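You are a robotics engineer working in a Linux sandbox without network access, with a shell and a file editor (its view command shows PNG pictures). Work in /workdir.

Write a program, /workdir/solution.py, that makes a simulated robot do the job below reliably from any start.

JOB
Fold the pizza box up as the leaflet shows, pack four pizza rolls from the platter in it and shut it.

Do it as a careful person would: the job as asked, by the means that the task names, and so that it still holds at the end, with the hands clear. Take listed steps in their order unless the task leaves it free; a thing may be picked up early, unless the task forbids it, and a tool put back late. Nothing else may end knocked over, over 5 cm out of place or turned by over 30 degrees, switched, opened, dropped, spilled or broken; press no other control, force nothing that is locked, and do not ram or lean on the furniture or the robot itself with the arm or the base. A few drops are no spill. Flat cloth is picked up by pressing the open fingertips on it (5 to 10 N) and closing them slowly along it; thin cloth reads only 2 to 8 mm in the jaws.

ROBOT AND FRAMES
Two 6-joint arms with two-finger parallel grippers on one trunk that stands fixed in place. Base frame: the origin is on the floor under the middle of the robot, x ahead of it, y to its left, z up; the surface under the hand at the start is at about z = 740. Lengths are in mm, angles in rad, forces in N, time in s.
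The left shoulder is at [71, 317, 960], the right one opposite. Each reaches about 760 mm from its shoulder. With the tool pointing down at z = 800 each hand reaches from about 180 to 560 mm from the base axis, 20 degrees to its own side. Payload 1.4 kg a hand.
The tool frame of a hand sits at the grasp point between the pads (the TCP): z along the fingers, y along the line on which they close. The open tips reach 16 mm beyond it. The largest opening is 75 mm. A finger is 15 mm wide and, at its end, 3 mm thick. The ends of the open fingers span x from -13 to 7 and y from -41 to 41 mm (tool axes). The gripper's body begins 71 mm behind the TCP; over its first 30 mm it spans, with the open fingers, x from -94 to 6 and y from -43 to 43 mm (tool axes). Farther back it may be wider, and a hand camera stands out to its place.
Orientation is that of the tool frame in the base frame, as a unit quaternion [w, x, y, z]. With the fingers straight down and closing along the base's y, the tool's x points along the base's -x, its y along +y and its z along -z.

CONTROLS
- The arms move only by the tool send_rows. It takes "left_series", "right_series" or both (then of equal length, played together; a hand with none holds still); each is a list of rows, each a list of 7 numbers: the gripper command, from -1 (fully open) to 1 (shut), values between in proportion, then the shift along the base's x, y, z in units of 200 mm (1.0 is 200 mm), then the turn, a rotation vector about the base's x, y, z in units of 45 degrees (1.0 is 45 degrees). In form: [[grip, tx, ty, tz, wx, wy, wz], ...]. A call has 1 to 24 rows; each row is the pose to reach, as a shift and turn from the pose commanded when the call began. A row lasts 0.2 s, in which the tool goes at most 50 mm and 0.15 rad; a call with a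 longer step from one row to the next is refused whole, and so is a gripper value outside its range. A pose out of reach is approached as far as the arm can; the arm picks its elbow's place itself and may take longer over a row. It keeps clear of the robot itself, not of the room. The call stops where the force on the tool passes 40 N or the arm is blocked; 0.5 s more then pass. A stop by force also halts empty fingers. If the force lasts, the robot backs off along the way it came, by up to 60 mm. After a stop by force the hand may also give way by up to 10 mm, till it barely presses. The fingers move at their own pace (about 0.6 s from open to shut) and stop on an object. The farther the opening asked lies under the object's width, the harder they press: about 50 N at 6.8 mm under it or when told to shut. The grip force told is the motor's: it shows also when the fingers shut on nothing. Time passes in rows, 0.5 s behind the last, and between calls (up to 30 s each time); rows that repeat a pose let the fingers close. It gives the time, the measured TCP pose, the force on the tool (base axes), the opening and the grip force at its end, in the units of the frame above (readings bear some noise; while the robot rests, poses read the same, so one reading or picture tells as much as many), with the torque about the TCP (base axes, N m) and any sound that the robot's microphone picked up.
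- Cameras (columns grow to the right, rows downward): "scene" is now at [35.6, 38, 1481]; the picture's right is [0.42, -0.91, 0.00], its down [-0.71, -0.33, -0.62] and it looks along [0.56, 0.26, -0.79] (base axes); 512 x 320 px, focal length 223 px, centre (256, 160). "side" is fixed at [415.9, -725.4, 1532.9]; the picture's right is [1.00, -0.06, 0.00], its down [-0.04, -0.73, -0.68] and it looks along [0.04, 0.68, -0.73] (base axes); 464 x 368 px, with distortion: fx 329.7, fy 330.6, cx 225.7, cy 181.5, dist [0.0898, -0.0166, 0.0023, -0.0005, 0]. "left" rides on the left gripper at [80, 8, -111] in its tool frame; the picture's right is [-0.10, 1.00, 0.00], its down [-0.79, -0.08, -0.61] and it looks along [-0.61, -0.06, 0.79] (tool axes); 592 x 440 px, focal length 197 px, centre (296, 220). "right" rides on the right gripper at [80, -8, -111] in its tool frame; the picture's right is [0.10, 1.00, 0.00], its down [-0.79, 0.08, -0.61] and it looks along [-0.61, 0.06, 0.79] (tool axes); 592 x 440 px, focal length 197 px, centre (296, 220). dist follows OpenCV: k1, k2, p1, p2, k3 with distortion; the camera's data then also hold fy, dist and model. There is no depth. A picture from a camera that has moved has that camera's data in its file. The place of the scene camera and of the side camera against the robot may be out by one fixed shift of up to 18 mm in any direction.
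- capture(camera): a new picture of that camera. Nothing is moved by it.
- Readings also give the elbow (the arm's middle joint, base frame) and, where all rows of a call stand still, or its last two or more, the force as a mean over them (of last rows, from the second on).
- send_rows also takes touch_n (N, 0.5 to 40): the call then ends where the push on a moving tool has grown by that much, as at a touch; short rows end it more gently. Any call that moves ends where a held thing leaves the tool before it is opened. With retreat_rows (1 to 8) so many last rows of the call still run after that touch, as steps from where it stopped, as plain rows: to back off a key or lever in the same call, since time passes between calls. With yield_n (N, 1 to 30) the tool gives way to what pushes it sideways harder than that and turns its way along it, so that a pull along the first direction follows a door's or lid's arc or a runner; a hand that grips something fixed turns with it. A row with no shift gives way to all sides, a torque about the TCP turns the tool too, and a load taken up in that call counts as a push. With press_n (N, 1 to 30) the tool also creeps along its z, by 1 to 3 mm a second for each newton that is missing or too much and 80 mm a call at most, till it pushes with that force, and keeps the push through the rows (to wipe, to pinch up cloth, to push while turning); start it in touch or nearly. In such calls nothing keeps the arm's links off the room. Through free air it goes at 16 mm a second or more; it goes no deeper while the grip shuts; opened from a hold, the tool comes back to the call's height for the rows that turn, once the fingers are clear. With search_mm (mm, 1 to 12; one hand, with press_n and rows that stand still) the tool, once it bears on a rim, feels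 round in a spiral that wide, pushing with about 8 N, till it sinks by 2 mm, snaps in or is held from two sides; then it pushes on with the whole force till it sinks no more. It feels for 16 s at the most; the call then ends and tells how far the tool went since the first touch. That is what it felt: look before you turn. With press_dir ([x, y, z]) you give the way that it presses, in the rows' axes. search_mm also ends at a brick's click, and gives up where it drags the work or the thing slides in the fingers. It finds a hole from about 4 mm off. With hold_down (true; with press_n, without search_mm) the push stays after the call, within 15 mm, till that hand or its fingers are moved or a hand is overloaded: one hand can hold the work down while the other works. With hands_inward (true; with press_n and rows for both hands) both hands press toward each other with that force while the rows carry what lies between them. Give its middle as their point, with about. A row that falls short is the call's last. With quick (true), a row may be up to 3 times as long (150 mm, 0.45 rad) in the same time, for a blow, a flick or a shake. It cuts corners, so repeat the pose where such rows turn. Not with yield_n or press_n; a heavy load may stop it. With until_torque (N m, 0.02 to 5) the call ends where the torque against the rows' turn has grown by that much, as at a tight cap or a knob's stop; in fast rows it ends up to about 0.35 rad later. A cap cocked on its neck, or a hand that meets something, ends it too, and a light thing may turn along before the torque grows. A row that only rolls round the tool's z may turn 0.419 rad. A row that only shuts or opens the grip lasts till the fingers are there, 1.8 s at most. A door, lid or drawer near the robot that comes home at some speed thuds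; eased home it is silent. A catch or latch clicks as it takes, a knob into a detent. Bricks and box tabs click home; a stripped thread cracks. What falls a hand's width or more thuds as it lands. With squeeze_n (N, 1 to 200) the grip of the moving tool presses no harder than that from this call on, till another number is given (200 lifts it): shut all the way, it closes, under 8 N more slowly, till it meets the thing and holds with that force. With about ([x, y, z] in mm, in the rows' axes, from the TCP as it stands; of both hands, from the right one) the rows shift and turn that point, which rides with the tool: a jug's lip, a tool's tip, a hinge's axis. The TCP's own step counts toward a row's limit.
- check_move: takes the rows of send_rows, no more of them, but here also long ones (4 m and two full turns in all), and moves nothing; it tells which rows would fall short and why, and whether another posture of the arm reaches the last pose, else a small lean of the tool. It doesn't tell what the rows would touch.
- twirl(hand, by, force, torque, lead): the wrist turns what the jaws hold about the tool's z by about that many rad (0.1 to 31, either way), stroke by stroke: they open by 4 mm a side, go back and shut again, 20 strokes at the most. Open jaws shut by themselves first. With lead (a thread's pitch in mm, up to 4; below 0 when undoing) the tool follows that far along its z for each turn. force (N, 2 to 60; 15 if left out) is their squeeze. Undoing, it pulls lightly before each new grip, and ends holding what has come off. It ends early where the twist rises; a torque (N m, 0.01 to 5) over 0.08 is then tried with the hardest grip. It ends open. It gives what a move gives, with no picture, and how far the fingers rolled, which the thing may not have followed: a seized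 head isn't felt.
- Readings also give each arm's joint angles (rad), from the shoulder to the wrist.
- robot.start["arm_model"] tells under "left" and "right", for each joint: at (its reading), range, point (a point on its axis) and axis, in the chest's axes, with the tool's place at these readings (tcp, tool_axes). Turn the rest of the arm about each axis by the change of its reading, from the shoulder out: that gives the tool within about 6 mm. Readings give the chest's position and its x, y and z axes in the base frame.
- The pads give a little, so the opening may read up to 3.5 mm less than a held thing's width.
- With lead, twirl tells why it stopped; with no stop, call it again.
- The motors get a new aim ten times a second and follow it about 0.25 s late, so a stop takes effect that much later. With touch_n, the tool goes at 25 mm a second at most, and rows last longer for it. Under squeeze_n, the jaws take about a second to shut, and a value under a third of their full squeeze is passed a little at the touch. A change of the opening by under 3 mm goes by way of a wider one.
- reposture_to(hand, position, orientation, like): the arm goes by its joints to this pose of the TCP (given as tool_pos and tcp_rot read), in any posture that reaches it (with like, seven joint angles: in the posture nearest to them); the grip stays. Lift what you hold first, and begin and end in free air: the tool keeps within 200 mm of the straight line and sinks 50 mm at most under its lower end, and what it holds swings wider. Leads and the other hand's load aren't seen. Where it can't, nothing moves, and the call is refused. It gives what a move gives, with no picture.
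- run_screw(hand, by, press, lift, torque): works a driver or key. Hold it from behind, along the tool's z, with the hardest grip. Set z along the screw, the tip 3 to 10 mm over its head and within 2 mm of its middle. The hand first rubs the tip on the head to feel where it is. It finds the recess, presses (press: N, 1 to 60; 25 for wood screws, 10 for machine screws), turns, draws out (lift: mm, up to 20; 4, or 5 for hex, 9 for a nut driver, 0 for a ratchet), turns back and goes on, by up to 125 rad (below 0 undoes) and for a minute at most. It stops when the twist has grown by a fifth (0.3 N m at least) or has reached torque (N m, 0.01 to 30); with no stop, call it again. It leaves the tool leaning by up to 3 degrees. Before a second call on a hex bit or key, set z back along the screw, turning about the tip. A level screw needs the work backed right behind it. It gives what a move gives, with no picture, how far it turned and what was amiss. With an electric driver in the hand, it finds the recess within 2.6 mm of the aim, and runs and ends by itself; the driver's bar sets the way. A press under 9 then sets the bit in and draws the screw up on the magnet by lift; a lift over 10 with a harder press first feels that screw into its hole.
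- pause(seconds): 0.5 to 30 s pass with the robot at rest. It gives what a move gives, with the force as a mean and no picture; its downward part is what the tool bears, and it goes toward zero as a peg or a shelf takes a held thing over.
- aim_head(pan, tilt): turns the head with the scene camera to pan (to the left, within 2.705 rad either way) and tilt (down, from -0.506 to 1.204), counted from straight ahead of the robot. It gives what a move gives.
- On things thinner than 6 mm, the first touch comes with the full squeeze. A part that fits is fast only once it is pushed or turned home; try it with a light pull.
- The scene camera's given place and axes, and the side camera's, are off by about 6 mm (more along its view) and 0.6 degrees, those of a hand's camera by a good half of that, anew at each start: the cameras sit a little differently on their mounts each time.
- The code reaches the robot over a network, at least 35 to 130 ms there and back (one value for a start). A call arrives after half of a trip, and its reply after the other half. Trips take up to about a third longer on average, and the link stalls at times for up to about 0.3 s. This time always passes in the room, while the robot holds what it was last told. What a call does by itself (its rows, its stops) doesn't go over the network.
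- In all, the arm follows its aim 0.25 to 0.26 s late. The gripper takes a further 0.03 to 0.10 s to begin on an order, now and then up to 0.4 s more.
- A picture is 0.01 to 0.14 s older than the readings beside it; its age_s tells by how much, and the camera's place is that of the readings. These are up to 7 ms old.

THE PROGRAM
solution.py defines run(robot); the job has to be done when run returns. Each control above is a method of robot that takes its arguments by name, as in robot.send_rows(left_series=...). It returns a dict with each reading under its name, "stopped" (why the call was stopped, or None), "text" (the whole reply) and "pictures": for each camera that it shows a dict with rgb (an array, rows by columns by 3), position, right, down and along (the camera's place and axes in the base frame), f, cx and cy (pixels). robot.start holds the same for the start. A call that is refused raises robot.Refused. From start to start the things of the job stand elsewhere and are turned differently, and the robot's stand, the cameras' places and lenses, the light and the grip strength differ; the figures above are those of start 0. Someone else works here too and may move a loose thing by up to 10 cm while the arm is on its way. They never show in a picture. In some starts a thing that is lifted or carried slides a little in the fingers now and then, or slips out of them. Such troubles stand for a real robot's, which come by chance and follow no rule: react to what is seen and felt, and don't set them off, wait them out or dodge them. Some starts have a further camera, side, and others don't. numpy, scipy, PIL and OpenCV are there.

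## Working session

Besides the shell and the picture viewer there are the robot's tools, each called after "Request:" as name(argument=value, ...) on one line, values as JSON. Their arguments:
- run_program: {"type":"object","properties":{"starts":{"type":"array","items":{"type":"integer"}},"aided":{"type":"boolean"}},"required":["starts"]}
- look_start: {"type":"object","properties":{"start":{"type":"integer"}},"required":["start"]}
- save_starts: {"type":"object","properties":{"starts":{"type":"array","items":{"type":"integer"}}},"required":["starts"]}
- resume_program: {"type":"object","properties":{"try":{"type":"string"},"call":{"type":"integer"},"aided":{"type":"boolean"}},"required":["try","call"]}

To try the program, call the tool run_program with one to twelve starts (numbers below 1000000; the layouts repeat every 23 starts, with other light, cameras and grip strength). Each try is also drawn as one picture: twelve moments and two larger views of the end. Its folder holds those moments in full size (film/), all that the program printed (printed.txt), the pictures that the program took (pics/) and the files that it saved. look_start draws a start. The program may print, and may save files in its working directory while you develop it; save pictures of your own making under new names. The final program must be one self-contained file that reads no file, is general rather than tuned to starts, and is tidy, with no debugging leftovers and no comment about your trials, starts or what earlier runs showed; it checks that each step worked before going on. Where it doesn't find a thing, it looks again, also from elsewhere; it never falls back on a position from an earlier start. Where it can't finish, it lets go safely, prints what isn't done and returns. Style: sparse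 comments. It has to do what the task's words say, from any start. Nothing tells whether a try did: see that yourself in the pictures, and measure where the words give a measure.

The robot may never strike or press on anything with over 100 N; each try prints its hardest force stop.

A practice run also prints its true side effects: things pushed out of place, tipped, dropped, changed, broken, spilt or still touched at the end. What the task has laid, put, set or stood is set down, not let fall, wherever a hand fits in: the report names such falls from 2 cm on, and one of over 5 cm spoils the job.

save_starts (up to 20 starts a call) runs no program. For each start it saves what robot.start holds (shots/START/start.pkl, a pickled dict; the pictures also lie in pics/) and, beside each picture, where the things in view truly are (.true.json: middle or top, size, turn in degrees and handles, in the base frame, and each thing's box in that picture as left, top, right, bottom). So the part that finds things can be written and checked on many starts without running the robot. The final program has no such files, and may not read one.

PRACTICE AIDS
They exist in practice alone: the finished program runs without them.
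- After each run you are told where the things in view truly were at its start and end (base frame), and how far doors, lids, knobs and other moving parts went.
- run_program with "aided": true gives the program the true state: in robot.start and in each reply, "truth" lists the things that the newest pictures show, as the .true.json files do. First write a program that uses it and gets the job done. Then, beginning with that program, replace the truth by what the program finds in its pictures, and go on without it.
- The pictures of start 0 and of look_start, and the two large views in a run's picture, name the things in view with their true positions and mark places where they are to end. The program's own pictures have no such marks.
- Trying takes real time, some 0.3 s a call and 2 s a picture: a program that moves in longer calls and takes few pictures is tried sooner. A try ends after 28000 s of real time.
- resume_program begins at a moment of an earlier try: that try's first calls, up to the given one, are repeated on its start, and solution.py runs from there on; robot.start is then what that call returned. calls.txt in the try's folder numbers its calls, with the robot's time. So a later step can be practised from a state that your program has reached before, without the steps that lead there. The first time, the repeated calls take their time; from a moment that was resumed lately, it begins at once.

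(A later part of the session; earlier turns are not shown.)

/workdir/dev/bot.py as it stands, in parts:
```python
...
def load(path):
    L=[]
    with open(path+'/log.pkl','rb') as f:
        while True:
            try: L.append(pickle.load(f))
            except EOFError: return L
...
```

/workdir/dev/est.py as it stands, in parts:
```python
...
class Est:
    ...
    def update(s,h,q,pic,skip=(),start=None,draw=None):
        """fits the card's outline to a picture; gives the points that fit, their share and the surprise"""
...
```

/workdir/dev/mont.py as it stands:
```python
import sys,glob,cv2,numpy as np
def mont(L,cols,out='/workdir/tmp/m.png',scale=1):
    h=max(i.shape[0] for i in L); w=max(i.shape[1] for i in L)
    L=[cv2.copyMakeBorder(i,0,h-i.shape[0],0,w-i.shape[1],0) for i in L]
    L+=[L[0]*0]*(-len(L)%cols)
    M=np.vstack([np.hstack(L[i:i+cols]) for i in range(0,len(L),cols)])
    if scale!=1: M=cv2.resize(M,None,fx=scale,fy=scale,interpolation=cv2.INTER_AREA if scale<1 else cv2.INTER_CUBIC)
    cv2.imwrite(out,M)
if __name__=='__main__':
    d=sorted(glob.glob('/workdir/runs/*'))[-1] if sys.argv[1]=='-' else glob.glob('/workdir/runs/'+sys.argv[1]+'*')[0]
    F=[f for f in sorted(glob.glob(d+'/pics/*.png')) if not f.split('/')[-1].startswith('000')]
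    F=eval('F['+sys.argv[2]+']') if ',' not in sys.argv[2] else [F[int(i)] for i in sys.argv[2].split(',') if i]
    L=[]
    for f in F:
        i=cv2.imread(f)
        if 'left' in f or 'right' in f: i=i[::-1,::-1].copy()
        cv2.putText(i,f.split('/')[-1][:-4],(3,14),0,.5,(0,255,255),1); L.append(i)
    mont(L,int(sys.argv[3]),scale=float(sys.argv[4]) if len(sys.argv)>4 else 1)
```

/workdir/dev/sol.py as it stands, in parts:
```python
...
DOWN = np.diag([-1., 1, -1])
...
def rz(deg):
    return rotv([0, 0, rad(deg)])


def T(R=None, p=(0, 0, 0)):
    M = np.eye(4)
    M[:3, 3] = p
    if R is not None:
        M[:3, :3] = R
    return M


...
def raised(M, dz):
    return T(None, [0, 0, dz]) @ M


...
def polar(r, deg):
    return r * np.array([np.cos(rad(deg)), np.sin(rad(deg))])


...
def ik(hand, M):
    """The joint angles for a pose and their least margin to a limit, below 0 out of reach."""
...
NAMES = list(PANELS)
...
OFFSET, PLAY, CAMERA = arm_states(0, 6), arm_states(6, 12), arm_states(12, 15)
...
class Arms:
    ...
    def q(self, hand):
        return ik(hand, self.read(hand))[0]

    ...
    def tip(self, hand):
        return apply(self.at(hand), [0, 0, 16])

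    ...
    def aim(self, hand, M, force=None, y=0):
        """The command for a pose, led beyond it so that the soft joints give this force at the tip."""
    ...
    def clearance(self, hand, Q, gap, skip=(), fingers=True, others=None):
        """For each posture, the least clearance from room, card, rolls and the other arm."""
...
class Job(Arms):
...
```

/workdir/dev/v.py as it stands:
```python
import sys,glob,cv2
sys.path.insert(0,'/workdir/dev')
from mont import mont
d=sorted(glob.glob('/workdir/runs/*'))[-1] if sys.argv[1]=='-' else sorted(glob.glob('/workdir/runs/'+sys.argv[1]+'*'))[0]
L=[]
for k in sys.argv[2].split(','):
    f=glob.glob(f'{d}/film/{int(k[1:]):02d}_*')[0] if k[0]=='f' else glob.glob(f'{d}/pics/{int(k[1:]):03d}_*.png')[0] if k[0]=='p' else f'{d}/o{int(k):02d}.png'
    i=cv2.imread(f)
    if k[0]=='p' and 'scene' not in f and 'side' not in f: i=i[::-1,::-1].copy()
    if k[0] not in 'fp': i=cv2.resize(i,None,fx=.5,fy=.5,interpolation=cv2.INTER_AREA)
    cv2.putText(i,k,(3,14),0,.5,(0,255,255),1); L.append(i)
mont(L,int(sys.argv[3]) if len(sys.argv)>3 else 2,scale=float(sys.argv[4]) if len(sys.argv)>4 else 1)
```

View /workdir/runs/074_start47/film.png

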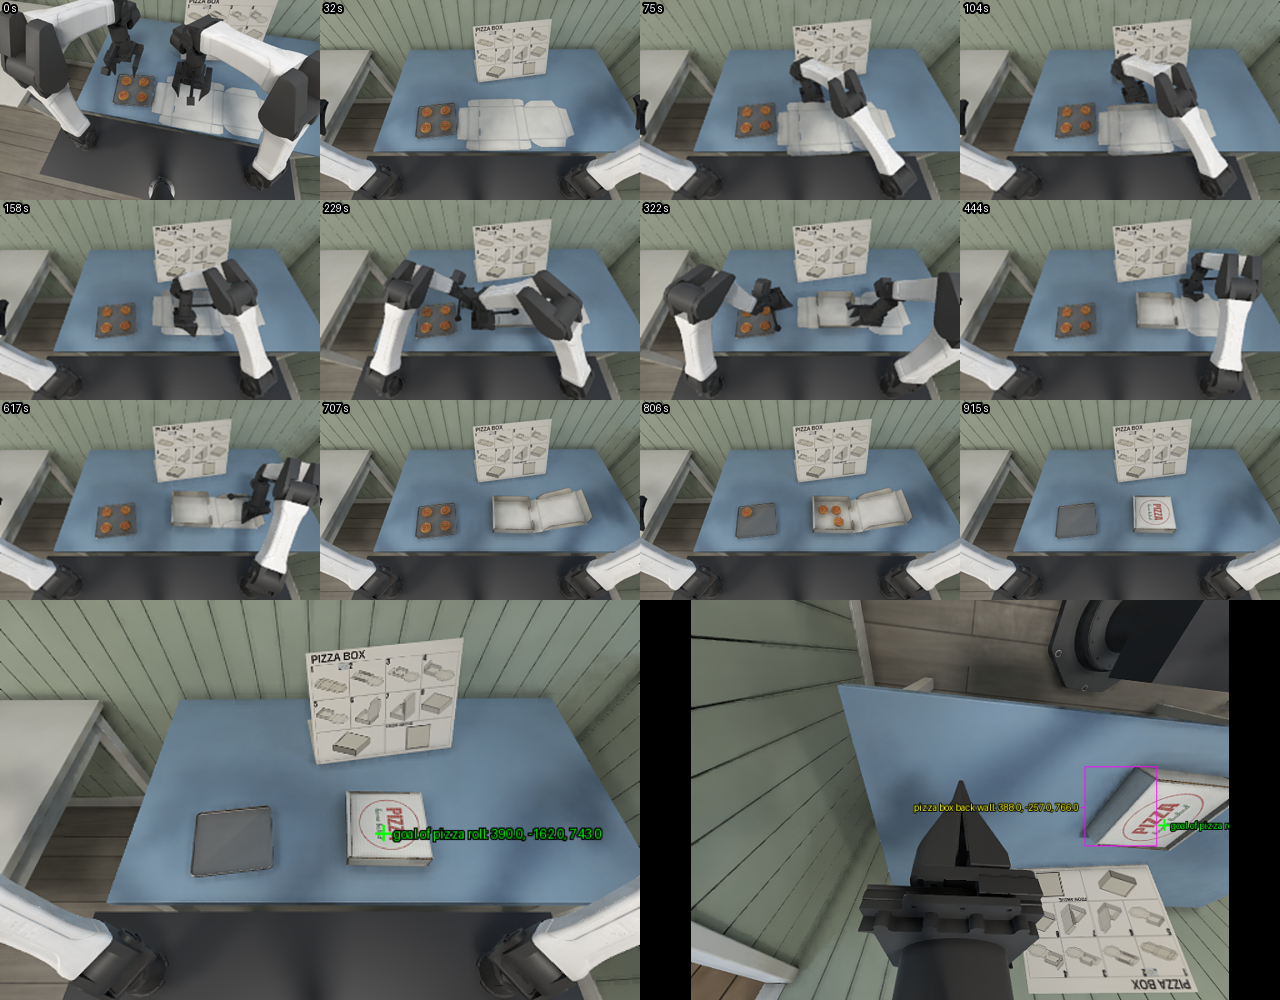

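```bash
cd /workdir; cat > dev/s <<'E'
#!/usr/bin/env python3
"""one-paragraph summary of runs"""
import sys,re,glob
for r in sorted(glob.glob(f'/workdir/runs/{sys.argv[1]}*')):
    if len(sys.argv)>2 and r.split('start')[1] not in sys.argv[2:]: continue
    o=[]
    for l in open(r+'/out.txt'):
        w=l.split()
        if not w: continue
        ang=dict(re.findall(r'(\w+)=(-?\d+)',l))
        if w[0]=='MARK':
            if w[1] in('front','shut','end'): o.append(f"[{w[1]} {w[2]} "+' '.join(f'{k}{ang.get(k,0)}' for k in {'front':['nS','fS'],'shut':['BW','nW','fW','FL'],'end':['BW','LID','FL']}[w[1]])+']')
            else: o.append(f'[{w[1]} {w[2]}]')
        elif w[0]=='look':
            if 'LOST' in l: o.append('LOST'+w[1])
            else:
                bad=[f'{n}:{a}/{b}' for n,a,b in re.findall(r'(\w+):(-?\d+)/(-?\d+)',l) if abs(int(a)-int(b))>14]
                if bad: o.append(f'?{w[1]}'+','.join(bad))
        elif w[0]=='>':
            if 'click' in l and 'stopped' not in l: o.append('click')
            else: o.append(f"!{w[1]}:{w[3].split('<fold')[0]}:"+('40N' if 'limit at' in l else 'blocked' if 'blocked' in l else ' '.join(w[5:])[:70]))
        elif w[0].isdigit() and len(w)>2 and w[2] in('pinch','crimp','squeeze','ear'): o.append(f"{w[2][0]}.{w[3]}{ang.get(w[3],0)}"+('x' if 'False' in l else ''))
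        elif w[0].isdigit() and len(w)>2: o.append(w[2]+('x' if 'False' in l else '')+(' '+l[l.index('{'):l.index('}')+1] if '{' in l else ''))
        elif w[0]=='at': o.append('@'+w[1]+' '+w[2].split('<attempt')[0])
        elif w[0]=='END': o.append('END '+w[2])
        else: o.append(re.sub(r'While trying to [^:]*','**',l.strip())[:150])
    print(r.split('/')[-1],' '.join(o),'\n')
E
chmod +x dev/s; dev/s 074 51 53 54 59 61; for s in 51 54; do grep -n "carry\|set_down" runs/074_start$s/trace.txt | grep -v "travel\|capture\|look" | awk '{print $1,$3,$4,$5,$6,$7,$8,$9,$10,$11,$12,$13}' | sed 's/box\[.*//; s/<pack//' | grep -v "/0 F" ; done
```

```text
074_start51 [find 0] [sides 15] ?6nS:29/0 p.nS0 c.nS0x p.nS2 p.nS16 c.nS85 ?16fS:18/0 p.fS0 c.fS0x p.fS5 p.fS19 c.fS81 [ears 142] shift e.nFE86 e.fFE86 e.fBE86 e.nBE87 [front 224 nS85 fS82] click seat roll_front [lid_edges 281] p.fW0 p.fW14 c.fW86 p.FL18 c.FL54 p.nW5 p.nW20 c.nW75 s.nW92 [back_wall 396] shift [pack 418] carry carry carry carry carry [shut 501 BW22 nW92 fW85 FL54] swing_lid lid_state {'BW': 89, 'LID': 92, 'FL': 87} [end 550 BW22 LID94 FL85] All done. END 854.3 

074_start53 [find 0] [sides 16] p.nS6 p.nS16 c.nS64 shift p.fS14 c.fS85 s.nS82 [ears 104] e.nFE86 e.fFE85 e.fBE86 e.nBE86 [front 174 nS83 fS86] !211:follow:890<roll_front<front:['stopped in row 2 (left hand): the held thing left the tool; the comm !220:follow:890<roll_front<front:['stopped in row 1 (left hand): the held thing left the tool; the comm seat roll_front click press_tabs [lid_edges 245] p.fW0 p.fW10 p.fW24 c.fW86 p.FL19 c.FL55 p.nW18 c.nW74 s.nW93 [back_wall 362] shift [pack 384] carry carry carry carry carry [shut 477 BW21 nW93 fW86 FL54] swing_lid lid_state {'BW': 89, 'LID': 92, 'FL': 87} [end 529 BW21 LID94 FL85] All done. END 875.5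 

074_start54 [find 0] [sides 15] p.nS20 !31:exact:877<crimp:40N c.nS81 p.fS2 p.fS16 c.fS85 [ears 78] shift e.nFE86 e.fFE86 e.fBE86 e.nBE86 [front 156 nS81 fS85] !196:follow:890<roll_front<front:['stopped in row 1 (left hand): the held thing left the tool; the comm !197:follow:890<roll_front<front:['stopped in row 4 (left hand): the held thing left the tool; the comm !198:follow:890<roll_front<front:['stopped in row 5 (left hand): the held thing left the tool; the comm !199:follow:890<roll_front<front:['stopped in row 5 (left hand): the held thing left the tool; the comm click seat roll_front [lid_edges 217] p.fW3 p.fW17 c.fW86 p.FL21 !276:exact:877<crimp:40N c.FL55 p.nW8 p.nW22 c.nW64 s.nW94 [back_wall 331] shift [pack 352] carry carry carry carry [shut 442 BW22 nW94 fW85 FL55] swing_lid lid_state {'BW': 89, 'LID': 92, 'FL': 87} [end 490 BW90 LID93 FL87] All done. END 751.8 

074_start59 [find 0] [sides 15] p.nS0 p.nS8 p.nS21 c.nS80 !69:pinch:1308:blocked p.fS4 !81:pinch:1308:blocked p.fS11 !93:pinch:1308:blocked p.fS22 c.fS16x p.fS21 c.fS84 [ears 139] shift e.nFE86 e.fFE86 e.fBE86 e.nBE86 [front 227 nS80 fS85] !267:follow:890<roll_front<front:['stopped in row 1 (left hand): the held thing left the tool; the comm !268:follow:890<roll_front<front:['stopped in row 6 (left hand): the held thing left the tool; the comm !269:follow:890<roll_front<front:['stopped in row 5 (left hand): the held thing left the tool; the comm !270:follow:890<roll_front<front:['stopped in row 5 (left hand): the held thing left the tool; the comm seatx **: the inner wall did not come down. @282 roll_front:1614<front:1654 ?41IW:6/45,WT:84/56 ?42WT:85/56,IW:7/45 ?43WT:86/56,IW:8/44 !325:follow:890<roll_front<front:blocked !328:follow:890<roll_front<front:blocked !331:follow:890<roll_front<front:blocked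 seatx **: the inner wall did not come down. @346 roll_front:1614<front:1654 ?44IW:6/42,FW:1/16,WT:84/52 ?45WT:84/52,IW:6/42,FW:1/16 ?46WT:85/52,IW:7/42 seatx **: the inner wall did not come down. @411 roll_front:1614<front:1654 ?47IW:6/44,WT:90/54 ?48WT:90/54,IW:6/44 ?49WT:91/54,IW:7/44 seatx **: the inner wall did not come down. @478 roll_front:1614<front:1654 EXIT END 684.6 

074_start61 [find 0] [sides 15] p.nS15 c.nS80 p.fS11 p.fS17 c.fS82 [ears 78] shift e.nFE86 e.fFE84 e.fBE86 e.nBE87 [front 157 nS81 fS82] !193:follow:890<roll_front<front:['stopped in row 2 (left hand): the held thing left the tool; the comm click seat roll_front [lid_edges 214] p.fW5 p.fW16 c.fW86 p.FL19 c.FL54 p.nW10 p.nW20 !317:exact:877<crimp:40N c.nW75 s.nW92 [back_wall 337] shift [pack 360] carry carry carry carry [shut 448 BW22 nW92 fW85 FL54] swing_lid lid_state {'BW': 89, 'LID': 92, 'FL': 87} [end 497 BW90 LID94 FL85] All done. END 810.3 

490:427 carry:1739 l1 [310.6 -74.5 11.3] g44.6/5 F[-2. -2. -1.] 
491:428 carry:1740 l4 [310.3 -74.5 11.3] g41.2/6 F[-1. -0. 0.] 
492:429 carry:1741 l3 [312.9 -72.4 38.3] g41.2/6 F[-2. -2. -2.] 
493:430 carry:1745 l7 [156.3 -36.4 41.8] g41.2/6 F[5. 5. 2.] 
496:432 carry:1755 l8 [-33.8 -34. 69.7] g41.2/6 F[9. 5. 0.] 
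497:433 exact:877<set_down<carry l1 [-34.3 -35.3 33.1] g41.2/6 F[-2. -1. 1.] 
498:434 set_down:1724<carry l3 [-34.6 -35. 9.5] g41.2/6 F[2. 1. 1.] 
509:445 carry:1739 l1 [ 280.9 -149.1 9.4] g46.0/2 F[-0. -0. 0.] 
510:446 carry:1740 l4 [ 280.9 -149.2 9.4] g42.9/5 F[ 0. -1. -0.]
511:447 carry:1741 l3 [ 282.4 -146.4 37.3] g42.9/5 F[ 2. 3. -2.]
512:448 carry:1745 l8 [154.4 33.2 40.7] g42.9/5 F[-4. -3. -3.] 
515:450 carry:1755 l8 [-32.6 33.7 69. ] g42.9/5 F[ 8. 3. -1.]
516:451 exact:877<set_down<carry l1 [-34.9 33.2 33.1] g42.9/5 F[7. 2. 1.] 
517:452 set_down:1724<carry l3 [-35.2 32.6 9.6] g42.9/5 F[ 1. -1. 0.] 
529:464 carry:1739 l1 [ 363.4 -174.3 9.1] g45.6/4 F[-1. -1. 1.] 
530:465 carry:1740 l4 [ 363.2 -174.4 9. ] g37.1/11 F[ 1. 0.
531:466 carry:1741 l3 [ 363.2 -172.2 36.6] g34.1/8 F[ 1. 4. -1.]
532:467 carry:1745 l9 [154. -35.1 41.5] g33.9/7 F[-1. -1. -2.] 
535:469 carry:1755 l6 [ 33.9 -32.8 70. ] g33.9/8 F[ 7. 5.
536:470 exact:877<set_down<carry l1 [ 33.8 -34. 33. ] g33.9/8 F[-2. -3. 1.]
537:471 set_down:1724<carry l3 [ 33.1 -34.1 9. ] g33.9/8 F[-0. 1. 1.]
553:487 carry:1739 l1 [331. -89.7 10.1] g46.1/11 F[-1. -4. -0.] 
554:488 carry:1740 l4 [330.8 -89.6 9.9] g40.6/7 F[-1. 0. 0.] 
555:489 carry:1741 l3 [331.6 -88.2 39.1] g40.6/7 F[-1. -2. -2.] 
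556:490 carry:1745 l8 [155.6 34.3 39.7] g40.6/7 F[ 3. 2. -0.] 
559:492 carry:1755 l6 [35.3 31.7 71.2] g40.6/6 F[ 9. 4. -1.] 
560:493 exact:877<set_down<carry l1 [34.6 31.9 32.5] g40.6/6 F[8. 4. 1.] 
561:494 set_down:1724<carry l3 [34.3 32.2 9.4] g40.6/7 F[ 1. -0. 0.] 
415:362 carry:1739 l1 [304.8 -86.7 10.4] g43.0/13 F[3. 5. 2.] 
416:363 carry:1740 l4 [304.6 -86.3 10.6] g41.6/6 F[1. 2. 0.] 
417:364 carry:1741 l3 [306.8 -82.5 37.5] g41.6/6 F[-0. -1. -2.] 
418:365 carry:1745 l13 [159.1 -32.8 37.6] g41.6/6 F[ 4. 5. -0.] 
421:367 carry:1755 l8 [-32.3 -32.7 68.3] g41.6/6 F[-7. -7. 0.] 
422:368 exact:877<set_down<carry l1 [-31.7 -32.5 28.9] g41.6/5 F[-2. -3. 1.] 
423:369 exact:877<set_down<carry l1 [-34.7 -34.9 32.6] g41.6/6 F[ 5. 3. -1.] 
424:370 set_down:1724<carry l3 [-34.9 -34.2 10.1] g41.6/6 F[10. 7. 1.] 
438:384 carry:1739 l1 [353.5 -5.7 10.1] g45.8/4 F[-0. -0. 1.] 
439:385 carry:1740 l4 [354. -5.9 10. ] g41.6/6 F[0. 1. 0.] 
440:386 carry:1741 l3 [355.5 -3. 38.4] g41.6/6 F[-2. 1. -5.] 
441:387 carry:1745 l7 [160.6 34.6 38.2] g41.6/6 F[3. 1. 1.] 
444:389 carry:1755 l8 [-28.2 34.2 66.8] g41.6/6 F[12. 5. 0.] 
445:390 exact:877<set_down<carry l1 [-28.9 34.6 28. ] g41.6/6 F[-5. -2. 1.] 
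446:391 exact:877<set_down<carry l1 [-34.3 31.8 33.7] g41.6/6 F[ 8. 3. -0.] 
447:392 set_down:1724<carry l3 [-33.6 31.6 9.1] g41.6/7 F[1. 1. 1.] 
460:405 carry:1739 l1 [ 384.4 -128.7 8. ] g45.8/3 F[-0. -2. 2.]
461:406 carry:1740 l4 [ 383.6 -128.4 8.2] g38.9/7 F[ 1. -1. 0.]
462:407 carry:1741 l3 [ 384.8 -126.3 34.7] g38.9/6 F[-0. -0. -4.] 
463:408 carry:1745 l9 [159.3 -33.3 37.5] g38.9/7 F[ 3. 3. -0.] 
466:410 carry:1755 l6 [ 38.5 -33.5 67. ] g38.9/7 F[5. 4. 0.]
467:411 exact:877<set_down<carry l1 [ 37.6 -34. 28.2] g38.9/7 F[-2. -3. 1.] 
468:412 exact:877<set_down<carry l1 [ 34.9 -35. 32.4] g38.9/6 F[ 2. 1. -0.]
469:413 exact:877<set_down<carry l1 [ 33.5 -34.2 32. ] g38.9/7 F[9. 6. 1.]
470:414 set_down:1724<carry l3 [ 32.6 -34.5 9.2] g38.9/6 F[-0. 1. 0.] 
484:428 carry:1739 l1 [429.3 -49.3 10.8] g47.8/2 F[-0. 1. 1.] 
485:429 carry:1740 l4 [429.5 -49.5 10.9] g41.2/6 F[-1. -0. 0.] 
486:430 carry:1741 l3 [429.1 -47.7 39.7] g41.2/5 F[ 2. 4. -1.] 
487:431 carry:1745 l10 [160.3 35.6 36.7] g41.2/6 F[5. 4. 1.] 
490:433 carry:1755 l6 [39.2 33.9 67.5] g41.2/6 F[10. 6. -0.] 
491:434 exact:877<set_down<carry l1 [39.8 33.7 28.5] g41.2/5 F[-9. -4. -1.] 
492:435 exact:877<set_down<carry l1 [34.5 33.5 31.7] g41.2/6 F[4. 2. 0.] 
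493:436 set_down:1724<carry l3 [33.3 33.3 9.4] g41.2/6 F[7. 4. 2.] 
```

```bash
cd /workdir; t(){ awk -v a=$2 -v b=$3 '$1+0>=a && $1+0<=b' runs/074_start$1/trace.txt | sed 's/<fold<[a-z_]*//; s/<roll_front<front//; s/box\[\([^]]*\)\]/B\1/; s/  */ /g' | cut -c1-${4:-150}; echo; }; t 54 29 33 120; t 54 274 278 100; t 61 315 319 100;  t 65 31 35 120; t 59 255 281 | sed 's/fBE=.. //; s/nBE=.. //'
```

```text
29 t51.5 exact:877<crimp<fold r1 [-42. 129.2 33. ] g29.7/0 F[0. 3. 2.] B 401 -277 741,38,0 nS=20 
30 t52.3 exact:877<crimp<fold r1 [-42. 129.4 31.4] g29.7/0 F[-0. 0. 0.] B 401 -277 741,38,0 nS=20 
31 t53.4 exact:877<crimp<fold r1 [-47.8 122.3 9.8] g29.7/0 F[ 1. 0. -0.] B 401 -277 741,38,0 nS=20 stopped in row 1 (rig
32 t54.2 exact:877<crimp<fold r1 [-48.1 122.1 9.5] g29.7/0 F[4. 3. 9.] B 401 -277 741,38,0 nS=20 
33 t55.0 exact:877<crimp<fold r1 [-48.1 122.1 9.3] g29.7/0 F[ 5. 5. 12.] B 401 -277 741,38,0 nS=20 

274 t409.7 exact:877<crimp<fold r1 [-364.9 3.7 27.8] g21.4/0 F[4. 2. 1.] B 385 -178 741,-1,0 fBE=86 
275 t410.5 exact:877<crimp<fold r1 [-365.1 3. 27.1] g21.4/0 F[ 0. -0. 0.] B 385 -178 741,-1,0 fBE=86
276 t411.5 exact:877<crimp<fold r1 [-353.8 -3.7 10.4] g21.4/0 F[2. 3. 2.] B 385 -178 741,-1,0 fBE=86
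277 t412.3 exact:877<crimp<fold r1 [-354.4 -5.1 9.5] g21.4/0 F[-6. -1. 4.] B 385 -178 741,-1,0 fBE=8
278 t413.1 exact:877<crimp<fold r1 [-354.4 -5.2 9.6] g21.4/0 F[-6. 1. 5.] B 385 -178 741,-1,0 fBE=86

315 t516.8 exact:877<crimp<fold r1 [-245.5 118.8 27.7] g26.3/0 F[ 1. -0. 1.] B 431 -176 742,-5,0 fBE
316 t517.6 exact:877<crimp<fold r1 [-245.6 118.5 26.3] g26.3/0 F[ 1. -0. 1.] B 431 -176 742,-5,0 fBE
317 t518.7 exact:877<crimp<fold r1 [-245.5 113.6 6.4] g26.3/0 F[-1. 0. -0.] B 431 -176 742,-5,0 fBE=
318 t519.5 exact:877<crimp<fold r1 [-246.6 113.5 5.2] g26.3/0 F[ 5. 9. 26.] B 431 -176 742,-5,0 fBE=
319 t520.4 exact:877<crimp<fold r1 [-245.9 113.4 5.2] g26.3/0 F[ 5. 11. 26.] B 431 -176 742,-5,0 fBE

31 t60.4 exact:877<crimp<fold r1 [-46.8 136.9 25.3] g22.5/0 F[-0. -0. 1.] B 418 -198 742,33,0 nS=14 
32 t61.3 exact:877<crimp<fold r1 [-45.7 137.2 23.9] g22.5/0 F[ 0. -1. 1.] B 418 -198 742,33,0 nS=14 
33 t62.4 exact:877<crimp<fold r1 [-43.1 128.3 8.3] g22.5/0 F[ 0. 1. -0.] B 418 -198 742,33,0 nS=14 stopped in row 1 (rig
34 t63.4 exact:877<crimp<fold r1 [-43.9 128.1 8.2] g22.5/1 F[ 1. 7. 11.] B 418 -198 742,33,0 nS=14 
35 t64.2 exact:877<crimp<fold r1 [-44. 127.9 8. ] g22.5/0 F[ 3. 13. 20.] B 418 -198 742,33,0 nS=14 

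255 t384.2 follow:890 l1 [ 91.2 -10.5 56.6] g51.7/0 F[ 2. -4. -2.] B 396 -206 742,-5,0 FW=91 IW=11 fFE=101 fS=84 nFE=109 nS=91 WT=17 
256 t385.0 follow:890 l1 [91.2 -9.4 56. ] g51.7/0 F[ 5. -3. 1.] B 395 -205 742,-5,0 FW=91 IW=11 fFE=101 fS=84 nFE=109 nS=91 WT=17 
257 t386.3 follow:890 l1 [86.7 -8.1 53.6] g50.4/0 F[ 6. -1. 1.] B 395 -206 741,-4,0 FW=91 IW=12 fFE=101 fS=84 nFE=110 nS=91 WT=31 
258 t387.1 follow:890 l1 [86. -7.5 52.6] g50.6/0 F[ 4. -2. 5.] B 395 -206 741,-4,0 FW=91 IW=12 fFE=101 fS=84 nFE=110 nS=91 WT=34 
259 t388.0 follow:890 l1 [85.9 -7.5 52.6] g50.6/0 F[ 5. -3. 3.] B 395 -206 741,-4,0 FW=91 IW=12 fFE=101 fS=84 nFE=110 nS=91 WT=34 
260 t389.0 follow:890 l2 [75.7 -4.4 47.7] g43.6/0 F[6. 0. 4.] B 395 -206 741,-4,0 FW=91 IW=11 fFE=100 fS=84 nFE=109 nS=91 WT=62 
261 t389.8 follow:890 l1 [76. -4. 46.7] g43.6/0 F[ 3. -3. 5.] B 395 -206 741,-4,0 FW=91 IW=12 fFE=100 fS=84 nFE=109 nS=91 WT=62 
262 t390.7 follow:890 l1 [76.1 -4.3 46. ] g43.6/1 F[3. 0. 7.] B 395 -206 741,-4,0 FW=91 IW=12 fFE=100 fS=84 nFE=109 nS=91 WT=63 
263 t391.8 follow:890 l2 [75.4 -4.8 43.3] g37.6/0 F[ 8. 4. 11.] B 395 -206 741,-4,0 FW=91 IW=24 fFE=100 fS=85 nFE=105 nS=90 WT=66 
264 t392.8 follow:890 l2 [75.4 -5.2 41. ] g38.1/2 F[ 5. 3. 12.] B 395 -206 741,-4,0 FW=91 IW=26 fFE=100 fS=86 nFE=101 nS=90 WT=68 
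265 t394.3 follow:890 l1 [79. -5.3 21.3] g37.4/0 F[-5. -2. 4.] B 394 -205 741,-4,0 FW=91 IW=33 fFE=93 fS=90 nFE=92 nS=90 WT=98 
266 t395.4 follow:890 l2 [84.3 -0.7 19.3] g29.7/2 F[-5. -2. 3.] B 392 -201 741,-3,0 FW=90 IW=47 fFE=92 fS=90 nFE=91 nS=90 WT=98 
267 t396.1 follow:890 l1 [80.1 -3.5 22.9] g29.9/4 F[-3. -2. -0.] B 394 -203 742,-3,0 FW=90 IW=46 fFE=91 fS=90 nFE=91 nS=90 WT=97 stopped
268 t398.2 follow:890 l6 [82.7 -1.8 21.7] g29.9/4 F[-1. -0. 1.] B 393 -201 742,-2,0 FW=90 IW=48 fFE=90 fS=90 nFE=90 nS=90 WT=97 stopped 
269 t400.0 follow:890 l5 [82.9 -1.3 21.5] g29.9/4 F[-2. 0. 0.] B 392 -201 742,-2,0 FW=90 IW=48 fFE=90 fS=90 nFE=90 nS=90 WT=97 stopped i
270 t401.8 follow:890 l5 [82.8 -0.7 20.5] g29.7/3 F[-1. -1. -0.] B 392 -201 743,-2,0 FW=89 IW=50 fFE=90 fS=90 nFE=90 nS=90 WT=97 stopped
271 t403.0 follow:890 l3 [85.2 -2.9 21.7] g21.1/7 F[2. 2. 1.] B 393 -201 742,-2,0 FW=89 IW=63 fFE=90 fS=90 nFE=90 nS=90 WT=96 
272 t403.8 follow:890 l1 [85.2 -5. 21.5] g21.3/8 F[3. 4. 3.] B 395 -202 742,-3,0 FW=89 IW=63 fFE=90 fS=90 nFE=90 nS=90 WT=96 
273 t404.6 follow:890 l1 [85.2 -5.2 21.4] g21.3/8 F[-1. 2. 5.] B 395 -202 742,-3,0 FW=89 IW=63 fFE=90 fS=90 nFE=90 nS=90 WT=96 
274 t405.5 follow:890 l1 [85.5 -5. 20.7] g21.1/8 F[6. 7. 6.] B 395 -202 742,-3,0 FW=89 IW=63 fFE=90 fS=90 nFE=90 nS=90 WT=96 
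275 t406.3 follow:890 l1 [85.9 -5.3 20.6] g21.1/8 F[5. 7. 6.] B 395 -202 742,-3,0 FW=89 IW=63 fFE=90 fS=90 nFE=90 nS=90 WT=96 
276 t407.1 follow:890 l1 [86.1 -5.2 20.3] g21.1/8 F[0. 4. 6.] B 395 -202 742,-3,0 FW=89 IW=63 fFE=90 fS=90 nFE=90 nS=90 WT=96 
277 t408.3 seat:1621 l2 [86.6 -8.1 20.8] g16.5/39 F[1. 4. 8.] B 398 -203 742,-3,0 FW=90 IW=86 fFE=90 fS=89 nFE=90 nS=89 WT=79 
278 t409.3 seat:1622 l2 [86.6 -8.1 20.8] g16.3/30 F[2. 4. 8.] B 398 -203 742,-3,0 FW=90 IW=87 fFE=90 fS=89 nFE=90 nS=89 WT=79 
279 t410.7 seat:1629 l1 [ 81.9 -10. 25.8] g29.9/1 F[-1. -1. 1.] B 397 -203 742,-3,0 FW=88 IW=65 fFE=89 fS=89 nFE=89 nS=89 WT=83 
280 t411.8 seat:1630 l2 [89.9 -4.6 76.9] g29.7/0 F[ 6. 4. -0.] B 396 -201 742,-3,0 FW=52 IW=45 fFE=88 fS=85 nFE=88 nS=89 WT=56 
281 t412.6 roll_front:1611<front r1 [-43.1 89.1 33.3] g29.9/0 F[-0. 0. -1.] B 396 -201 741,-3,0 FW=52 IW=45 fFE=88 fS=85 nFE=88 nS=80 WT
```

```bash
cd /workdir; t(){ awk -v a=$2 -v b=$3 '$1+0>=a && $1+0<=b' runs/074_start$1/trace.txt | sed 's/<fold<[a-z_]*//; s/<roll_front<front//; s/box\[\([^]]*\)\]/B\1/; s/  */ /g; s/fBE=.. //; s/nBE=.. //; s/fFE=.* WT/WT/; s/ t[0-9.]* / /; s/follow:890//' | cut -c1-${4:-150}; echo; }; t 54 192 211 90; t 47 222 233 90; python3 dev/v.py 074_start59 f7,f8 2 1 2>&1 | tail -1; grep -n "^2[67][0-9]" runs/074_start59/calls.txt | head -3; ls runs/074_start59/film runs/074_start59/pics | head -20 | tr '\n' ' '
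```

```text
192  l2 [81.7 -8.5 35.8] g37.3/2 F[-1. -2. 7.] B 382 -193 741,-2,0 FW=86 IW=12 WT=92 
193  l1 [81. -8.5 34.6] g37.3/3 F[ 1. 0. 10.] B 382 -193 741,-2,0 FW=87 IW=12 WT=93 
194  l1 [81.2 -8.3 33.9] g37.5/2 F[ 0. -1. 10.] B 382 -193 741,-2,0 FW=88 IW=13 WT=93 
195  l2 [86.2 -6.8 15.8] g29.9/3 F[0. 0. 7.] B 382 -193 741,-2,0 FW=90 IW=58 WT=98 
196  l1 [81.8 -5.4 16.1] g29.9/3 F[-1. -1. -0.] B 380 -189 743,0,0 FW=88 IW=53 WT=96 stopp
197  l7 [82.8 -3.6 16.5] g29.9/3 F[-1. -1. 1.] B 378 -188 743,0,1 FW=88 IW=53 WT=96 stoppe
198  l7 [82.5 -3.5 16.1] g29.9/3 F[-1. -1. -0.] B 378 -189 743,0,1 FW=88 IW=53 WT=96 stopp
199  l7 [83.3 -1.3 15.5] g29.9/3 F[0. 0. 0.] B 376 -187 743,1,0 FW=88 IW=53 WT=96 stopped 
200  l3 [85.1 -5. 17.6] g22.1/13 F[6. 5. 1.] B 379 -188 743,0,0 FW=89 IW=64 WT=96 
201  l1 [85.8 -6.7 18.2] g22.1/13 F[0. 0. 2.] B 380 -188 743,0,0 FW=89 IW=64 WT=96 
202  l1 [86.1 -7.2 17.8] g22.1/14 F[3. 3. 2.] B 380 -188 743,0,0 FW=89 IW=64 WT=95 
203  l1 [86.2 -8.1 17.5] g22.1/13 F[-9. -3. 0.] B 380 -188 742,0,0 FW=89 IW=65 WT=95 
204  l1 [86.7 -7.6 16.6] g21.9/13 F[-1. 3. 2.] B 380 -188 742,0,0 FW=89 IW=66 WT=94 
205  l1 [87.9 -7.7 15.8] g21.6/12 F[-4. 3. 3.] B 380 -188 742,0,0 FW=89 IW=67 WT=94 
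206 seat:1621 l2 [90.5 -8.9 17.2] g14.3/23 F[-0. 2. 3.] B 382 -188 742,0,0 FW=90 IW=98 WT=
207 seat:1622 l2 [92.5 -9.6 17.9] g8.7/28 F[-10. -3. 3.] B 382 -188 742,0,0 FW=90 IW=110 W
208 seat:1628 l1 [ 90.8 -10.6 18. ] g9.0/30 F[-4. -3. 2.] B 383 -188 742,0,0 FW=90 IW=108 
209 seat:1628 l1 [ 88.1 -10.8 17.6] g9.9/31 F[-4. -2. 4.] B 384 -190 742,-1,0 FW=90 IW=105
210 seat:1628 l1 [ 87.5 -11.5 17.1] g11.5/33 F[1. 2. 6.] B 385 -191 742,-1,0 FW=90 IW=100 
211 seat:1629 l1 [ 96.9 -10.2 14.5] g29.7/0 F[-1. -0. 1.] B 383 -189 743,-1,1 FW=90 IW=99 

222  l3 [93.4 6.1 13.5] g23.2/18 F[5. 4. 4.] B 414 -178 742,1,0 FW=89 IW=64 WT=96 
223  l1 [93.5 2.7 15.3] g23.2/18 F[1. 3. 4.] B 416 -177 742,1,0 FW=89 IW=67 WT=93 
224  l1 [92.9 0.6 15.4] g22.8/17 F[3. 4. 4.] B 417 -177 742,1,0 FW=90 IW=68 WT=92 
225  l1 [92.4 -1.3 16.2] g22.4/15 F[-8. -2. 2.] B 418 -178 742,0,0 FW=89 IW=70 WT=91 
226  l1 [93.3 -2. 15.7] g22.0/12 F[-2. 2. 2.] B 419 -178 742,0,0 FW=89 IW=72 WT=90 
227  l1 [94.5 -4.3 16.2] g21.3/9 F[-1. 4. 4.] B 421 -177 742,0,1 FW=89 IW=75 WT=88 
228 seat:1621 l2 [96.3 -6.8 16.2] g14.4/17 F[-1. 4. 4.] B 423 -178 742,0,0 FW=90 IW=98 WT=
229 seat:1622 l2 [98.8 -7.3 16. ] g8.7/29 F[-0. 4. 5.] B 424 -178 742,0,0 FW=90 IW=109 WT=
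230 seat:1628 l1 [94.1 -4.3 16.6] g9.1/30 F[5. 2. 2.] B 424 -179 742,0,0 FW=90 IW=108 WT=7
231 seat:1628 l1 [92.2 -5.6 17. ] g9.9/34 F[11. 5. 3.] B 424 -181 742,0,1 FW=90 IW=105 WT=
232 seat:1628 l1 [91.9 -6.2 18.1] g11.4/32 F[6. 4. 5.] B 425 -182 743,-1,1 FW=90 IW=101 WT
233 seat:1629 l1 [101. -5.1 19.6] g30.4/1 F[ 3. 2. -0.] B 424 -181 744,0,1 FW=90 IW=100 WT

260:260 389.0 s send_rows
261:261 389.8 s send_rows
262:262 390.7 s send_rows
runs/074_start59/film: 00_0s.png 01_31s.png 02_57s.png 03_101s.png 04_130s.png 05_185s.png 06_239s.png 07_337s.png 08_418s.png 09_549s.png 10_611s.png 11_685s.png  runs/074_start59/pics: 000_left.json 000_left.png 000_right.json 000_right.png 000_scene.json 
```

```bash
cd /workdir; grep "look 2[0-9]\|look 3[01]" runs/074_start65/trace.txt | cut -c1-150; awk '$1+0>=103 && $1+0<=125' runs/074_start65/trace.txt | grep -o "^[0-9]* t[0-9.]* [a-z_]*\|box\[[^]]*\],[-0-9]*" | paste - - | awk '{$2="";print}' | tr '\n' ';'; cat > tmp/ear.py <<'E'
import sys,glob; sys.path.insert(0,'dev')
from sol import *
import pickle
np.set_printoptions(precision=2,suppress=True,linewidth=200)
def last(run,n):
    f=open(f'runs/{run}/log.pkl','rb'); k=0
    while 1:
        name,kw,r=pickle.load(f)
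        if k>=n and 'right_tool_pos' in r and name=='send_rows': return r
        k+=1
for run,v,n in (('074_start56',26,144),('074_start65',33,173)):
    d,_,_=pickle.load(open(f'runs/{run}/ck_ears.pkl','rb'))
    class R: start=d['last']
    j=Job(R); j.__dict__.update(d); vs=sorted(glob.glob(f'runs/{run}/v*.pkl')); j.est=pickle.load(open(f'runs/{run}/v{v}.pkl','rb'))[0]; j.last=last(run,n)
    print(run,j.est.x[:3],j.est.edge,np.degrees(j.est.x[OFFSET[RIGHT]]),j.est.leaflet[:3],j.tip(LEFT))
    name='fFE'; side,end=-1,1
    def pose(flip, angle, wall=90):
        y, z = polar(31.4, wall); R = rz(90 - 90 * end - side * end * angle)
        return T(R @ rz(180 * flip) @ DOWN, [end * 93.3, side * (91.6 + y), z + 1.5] + R @ [45 if flip else 37, 0, 16])
    for flip in (0,1):
      for a in (-8,8,24,40,60,90,125,140,160):
        M=pose(flip,a); q,m=ik(RIGHT,j.aim(RIGHT,M)); q2,m2=ik(RIGHT,j.aim(RIGHT,raised(M,40)))
        if m>-.6: print(flip,a,q,round(m,2),round(m2,2),j.clearance(RIGHT,q[None],20,NAMES,False).round())
E
python3 tmp/ear.py
```

```text
  look 20 r look:1080<shift<settle [167] n175 s0.92 hand[-0.2 -0.1 -0.1] box[-1.5  1.9  0.5] fBE:0/-4 
  look 21 l survey:1110<ears [63, 84, 156, 76, 186, 205] n225 s0.86 hand[-4.9 -5.7 -7. ] box[-34.1 -19.4  -1.9] nFE:8/0 
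  look 22 l survey:1110<ears [254] n274 s0.88 hand[-2.  -0.4  0.5] box[ 0.4 -0.2  0.8] nFE:6/0 
  look 23 l survey:1110<ears [151] n160 s0.90 hand[-0.5 -1.3  0.7] box[ 0.2 -0.2  0.1] nFE:6/0 
  look 24 l look:1080<approach<ears [330] n357 s0.87 hand[-1.9 -0.1  2.5] box[ 0.  -0.2  0.1] nFE:5/0 
  look 25 r look:1080<approach<ear [-11, 89, 130] n142 s0.88 hand[-0.3 -2.3 -1.9] box[28.8 17.3 -0.1] nFE:5/0 
  look 26 r look_around:1092<find [197] n212 s0.88 hand[ 1.  -0.3  1.1] box[-1.4 -2.4  0.3] nFE:5/0 
  look 27 l look:1080<approach<ears [-101, -86, -67, 244] n259 s0.90 hand[ 1.3 -0.9  1.5] box[-23.6 -16.2  -0.4] nFE:5/0 
  look 28 l look:1080<approach<ears [335, 347] n371 s0.89 hand[-0.8 -0.4  0.6] box[-0.1  0.2  0.2]  
  look 29 r look:1080<approach<ear [58, 85, 134] n144 s0.89 hand[-1.3 -1.1 -0.7] box[21.  14.4 -0.7]  
  look 30 r look_around:1092<find [202] n221 s0.86 hand[ 1.  -0.2  0.5] box[-11.1  -0.7   0.2]  
  look 31 l look:1080<approach<ears [54, 66, 126, 89, -11, 154, -77] n209 s0.67 hand[-2.   3.1  0.5] box[-14.1 -13.7   1.6]  
103  travel box[ 383 -186 741],1;105  exact box[ 383 -186 741],1;106  exact box[ 383 -186 741],1;107  grip box[ 382 -186 742],1;108  grip box[ 382 -185 742],1;109  shift box[ 365 -193 742],0;110  shift box[ 365 -193 742],0;112  travel box[ 365 -193 742],0;113  travel box[ 365 -193 742],0;114  travel box[ 365 -193 742],0;116  travel box[ 365 -193 742],0;118  travel box[ 365 -193 742],0;120  travel box[ 365 -193 742],0;122  exact box[ 365 -193 742],0;123  ears box[ 365 -193 742],0;124  travel box[ 365 -193 742],0;074_start56 [ 419.11 -187.04    1.59] 352.0 [0.03 0.28 0.67 0.38 1.67 2.27] [(np.float64(934.0), np.float64(-440.0)), (np.float64(818.0), np.float64(-400.0)), (np.float64(810.0), np.float64(-360.0))] [183.39   0.37   1.28]
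0 -8 [ 0.56  1.43  0.25  1.44  1.54 -0.93] -0.08 -0.08 [-11.]
0 8 [ 0.58  1.28  0.55  1.29  1.54 -1.18] -0.02 -0.08 [-14.]
0 24 [ 0.59  1.11  0.89  1.12  1.54 -1.45] 0.19 0.12 [-16.]
0 40 [ 0.59  0.99  1.12  1.01  1.54 -1.73] 0.33 0.33 [-11.]
0 60 [ 0.58  0.88  1.33  0.91  1.54 -2.09] -0.04 -0.04 [7.]
0 140 [0.35 0.78 1.52 0.82 1.54 2.56] -0.5 -0.5 [73.]
0 160 [0.3  0.85 1.4  0.88 1.54 2.17] -0.11 -0.11 [62.]
1 -8 [0.43 1.08 0.96 1.09 1.54 2.09] -0.03 -0.03 [-9.]
1 8 [0.43 1.08 0.96 1.09 1.54 1.81] 0.25 0.18 [-1.]
1 24 [0.43 1.08 0.96 1.09 1.54 1.53] 0.25 0.18 [22.]
1 40 [0.43 1.07 0.96 1.09 1.54 1.25] 0.25 0.18 [27.]
1 60 [0.43 1.07 0.97 1.09 1.54 0.9 ] 0.26 0.19 [43.]
1 90 [0.43 1.07 0.97 1.09 1.54 0.38] 0.26 0.19 [56.]
1 125 [ 0.43  1.07  0.97  1.09  1.54 -0.23] 0.26 0.19 [44.]
1 140 [ 0.43  1.07  0.97  1.09  1.54 -0.49] 0.26 0.19 [42.]
1 160 [ 0.43  1.07  0.97  1.09  1.54 -0.84] 0.26 0.19 [47.]
074_start65 [ 368.91 -204.32    1.59] 284.0 [ 0.07  0.29 -0.32 -4.79  0.4   2.77] [(np.float64(870.0), np.float64(-440.0)), (np.float64(754.0), np.float64(-400.0)), (np.float64(742.0), np.float64(-360.0))] [183.56   1.94   4.35]
0 -8 [ 0.58  1.04  1.03  1.16  1.55 -0.92] 0.32 0.24 [-15.]
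0 8 [ 0.61  0.95  1.2   1.08  1.55 -1.17] 0.46 0.34 [-13.]
0 24 [ 0.62  0.87  1.37  1.    1.55 -1.44] 0.54 0.42 [-15.]
0 40 [ 0.63  0.78  1.52  0.93  1.55 -1.71] 0.35 0.35 [-8.]
0 60 [ 0.61  0.69  1.69  0.85  1.55 -2.08] -0.02 -0.02 [11.]
0 140 [0.35 0.61 1.85 0.78 1.55 2.55] -0.49 -0.49 [78.]
0 160 [0.29 0.67 1.74 0.83 1.55 2.14] -0.09 -0.08 [67.]
1 -8 [0.44 0.84 1.42 0.98 1.55 2.09] -0.03 -0.03 [-9.]
1 8 [0.44 0.84 1.42 0.98 1.55 1.81] 0.25 0.25 [-11.]
1 24 [0.44 0.84 1.42 0.97 1.55 1.53] 0.53 0.44 [14.]
1 40 [0.44 0.84 1.42 0.97 1.55 1.25] 0.56 0.44 [33.]
1 60 [0.44 0.84 1.42 0.97 1.55 0.9 ] 0.56 0.44 [43.]
1 90 [0.44 0.84 1.43 0.97 1.55 0.37] 0.56 0.44 [57.]
1 125 [ 0.44  0.84  1.43  0.97  1.55 -0.24] 0.56 0.44 [48.]
1 140 [ 0.44  0.84  1.43  0.97  1.55 -0.5 ] 0.56 0.44 [44.]
1 160 [ 0.44  0.84  1.43  0.97  1.55 -0.85] 0.56 0.44 [46.]
```

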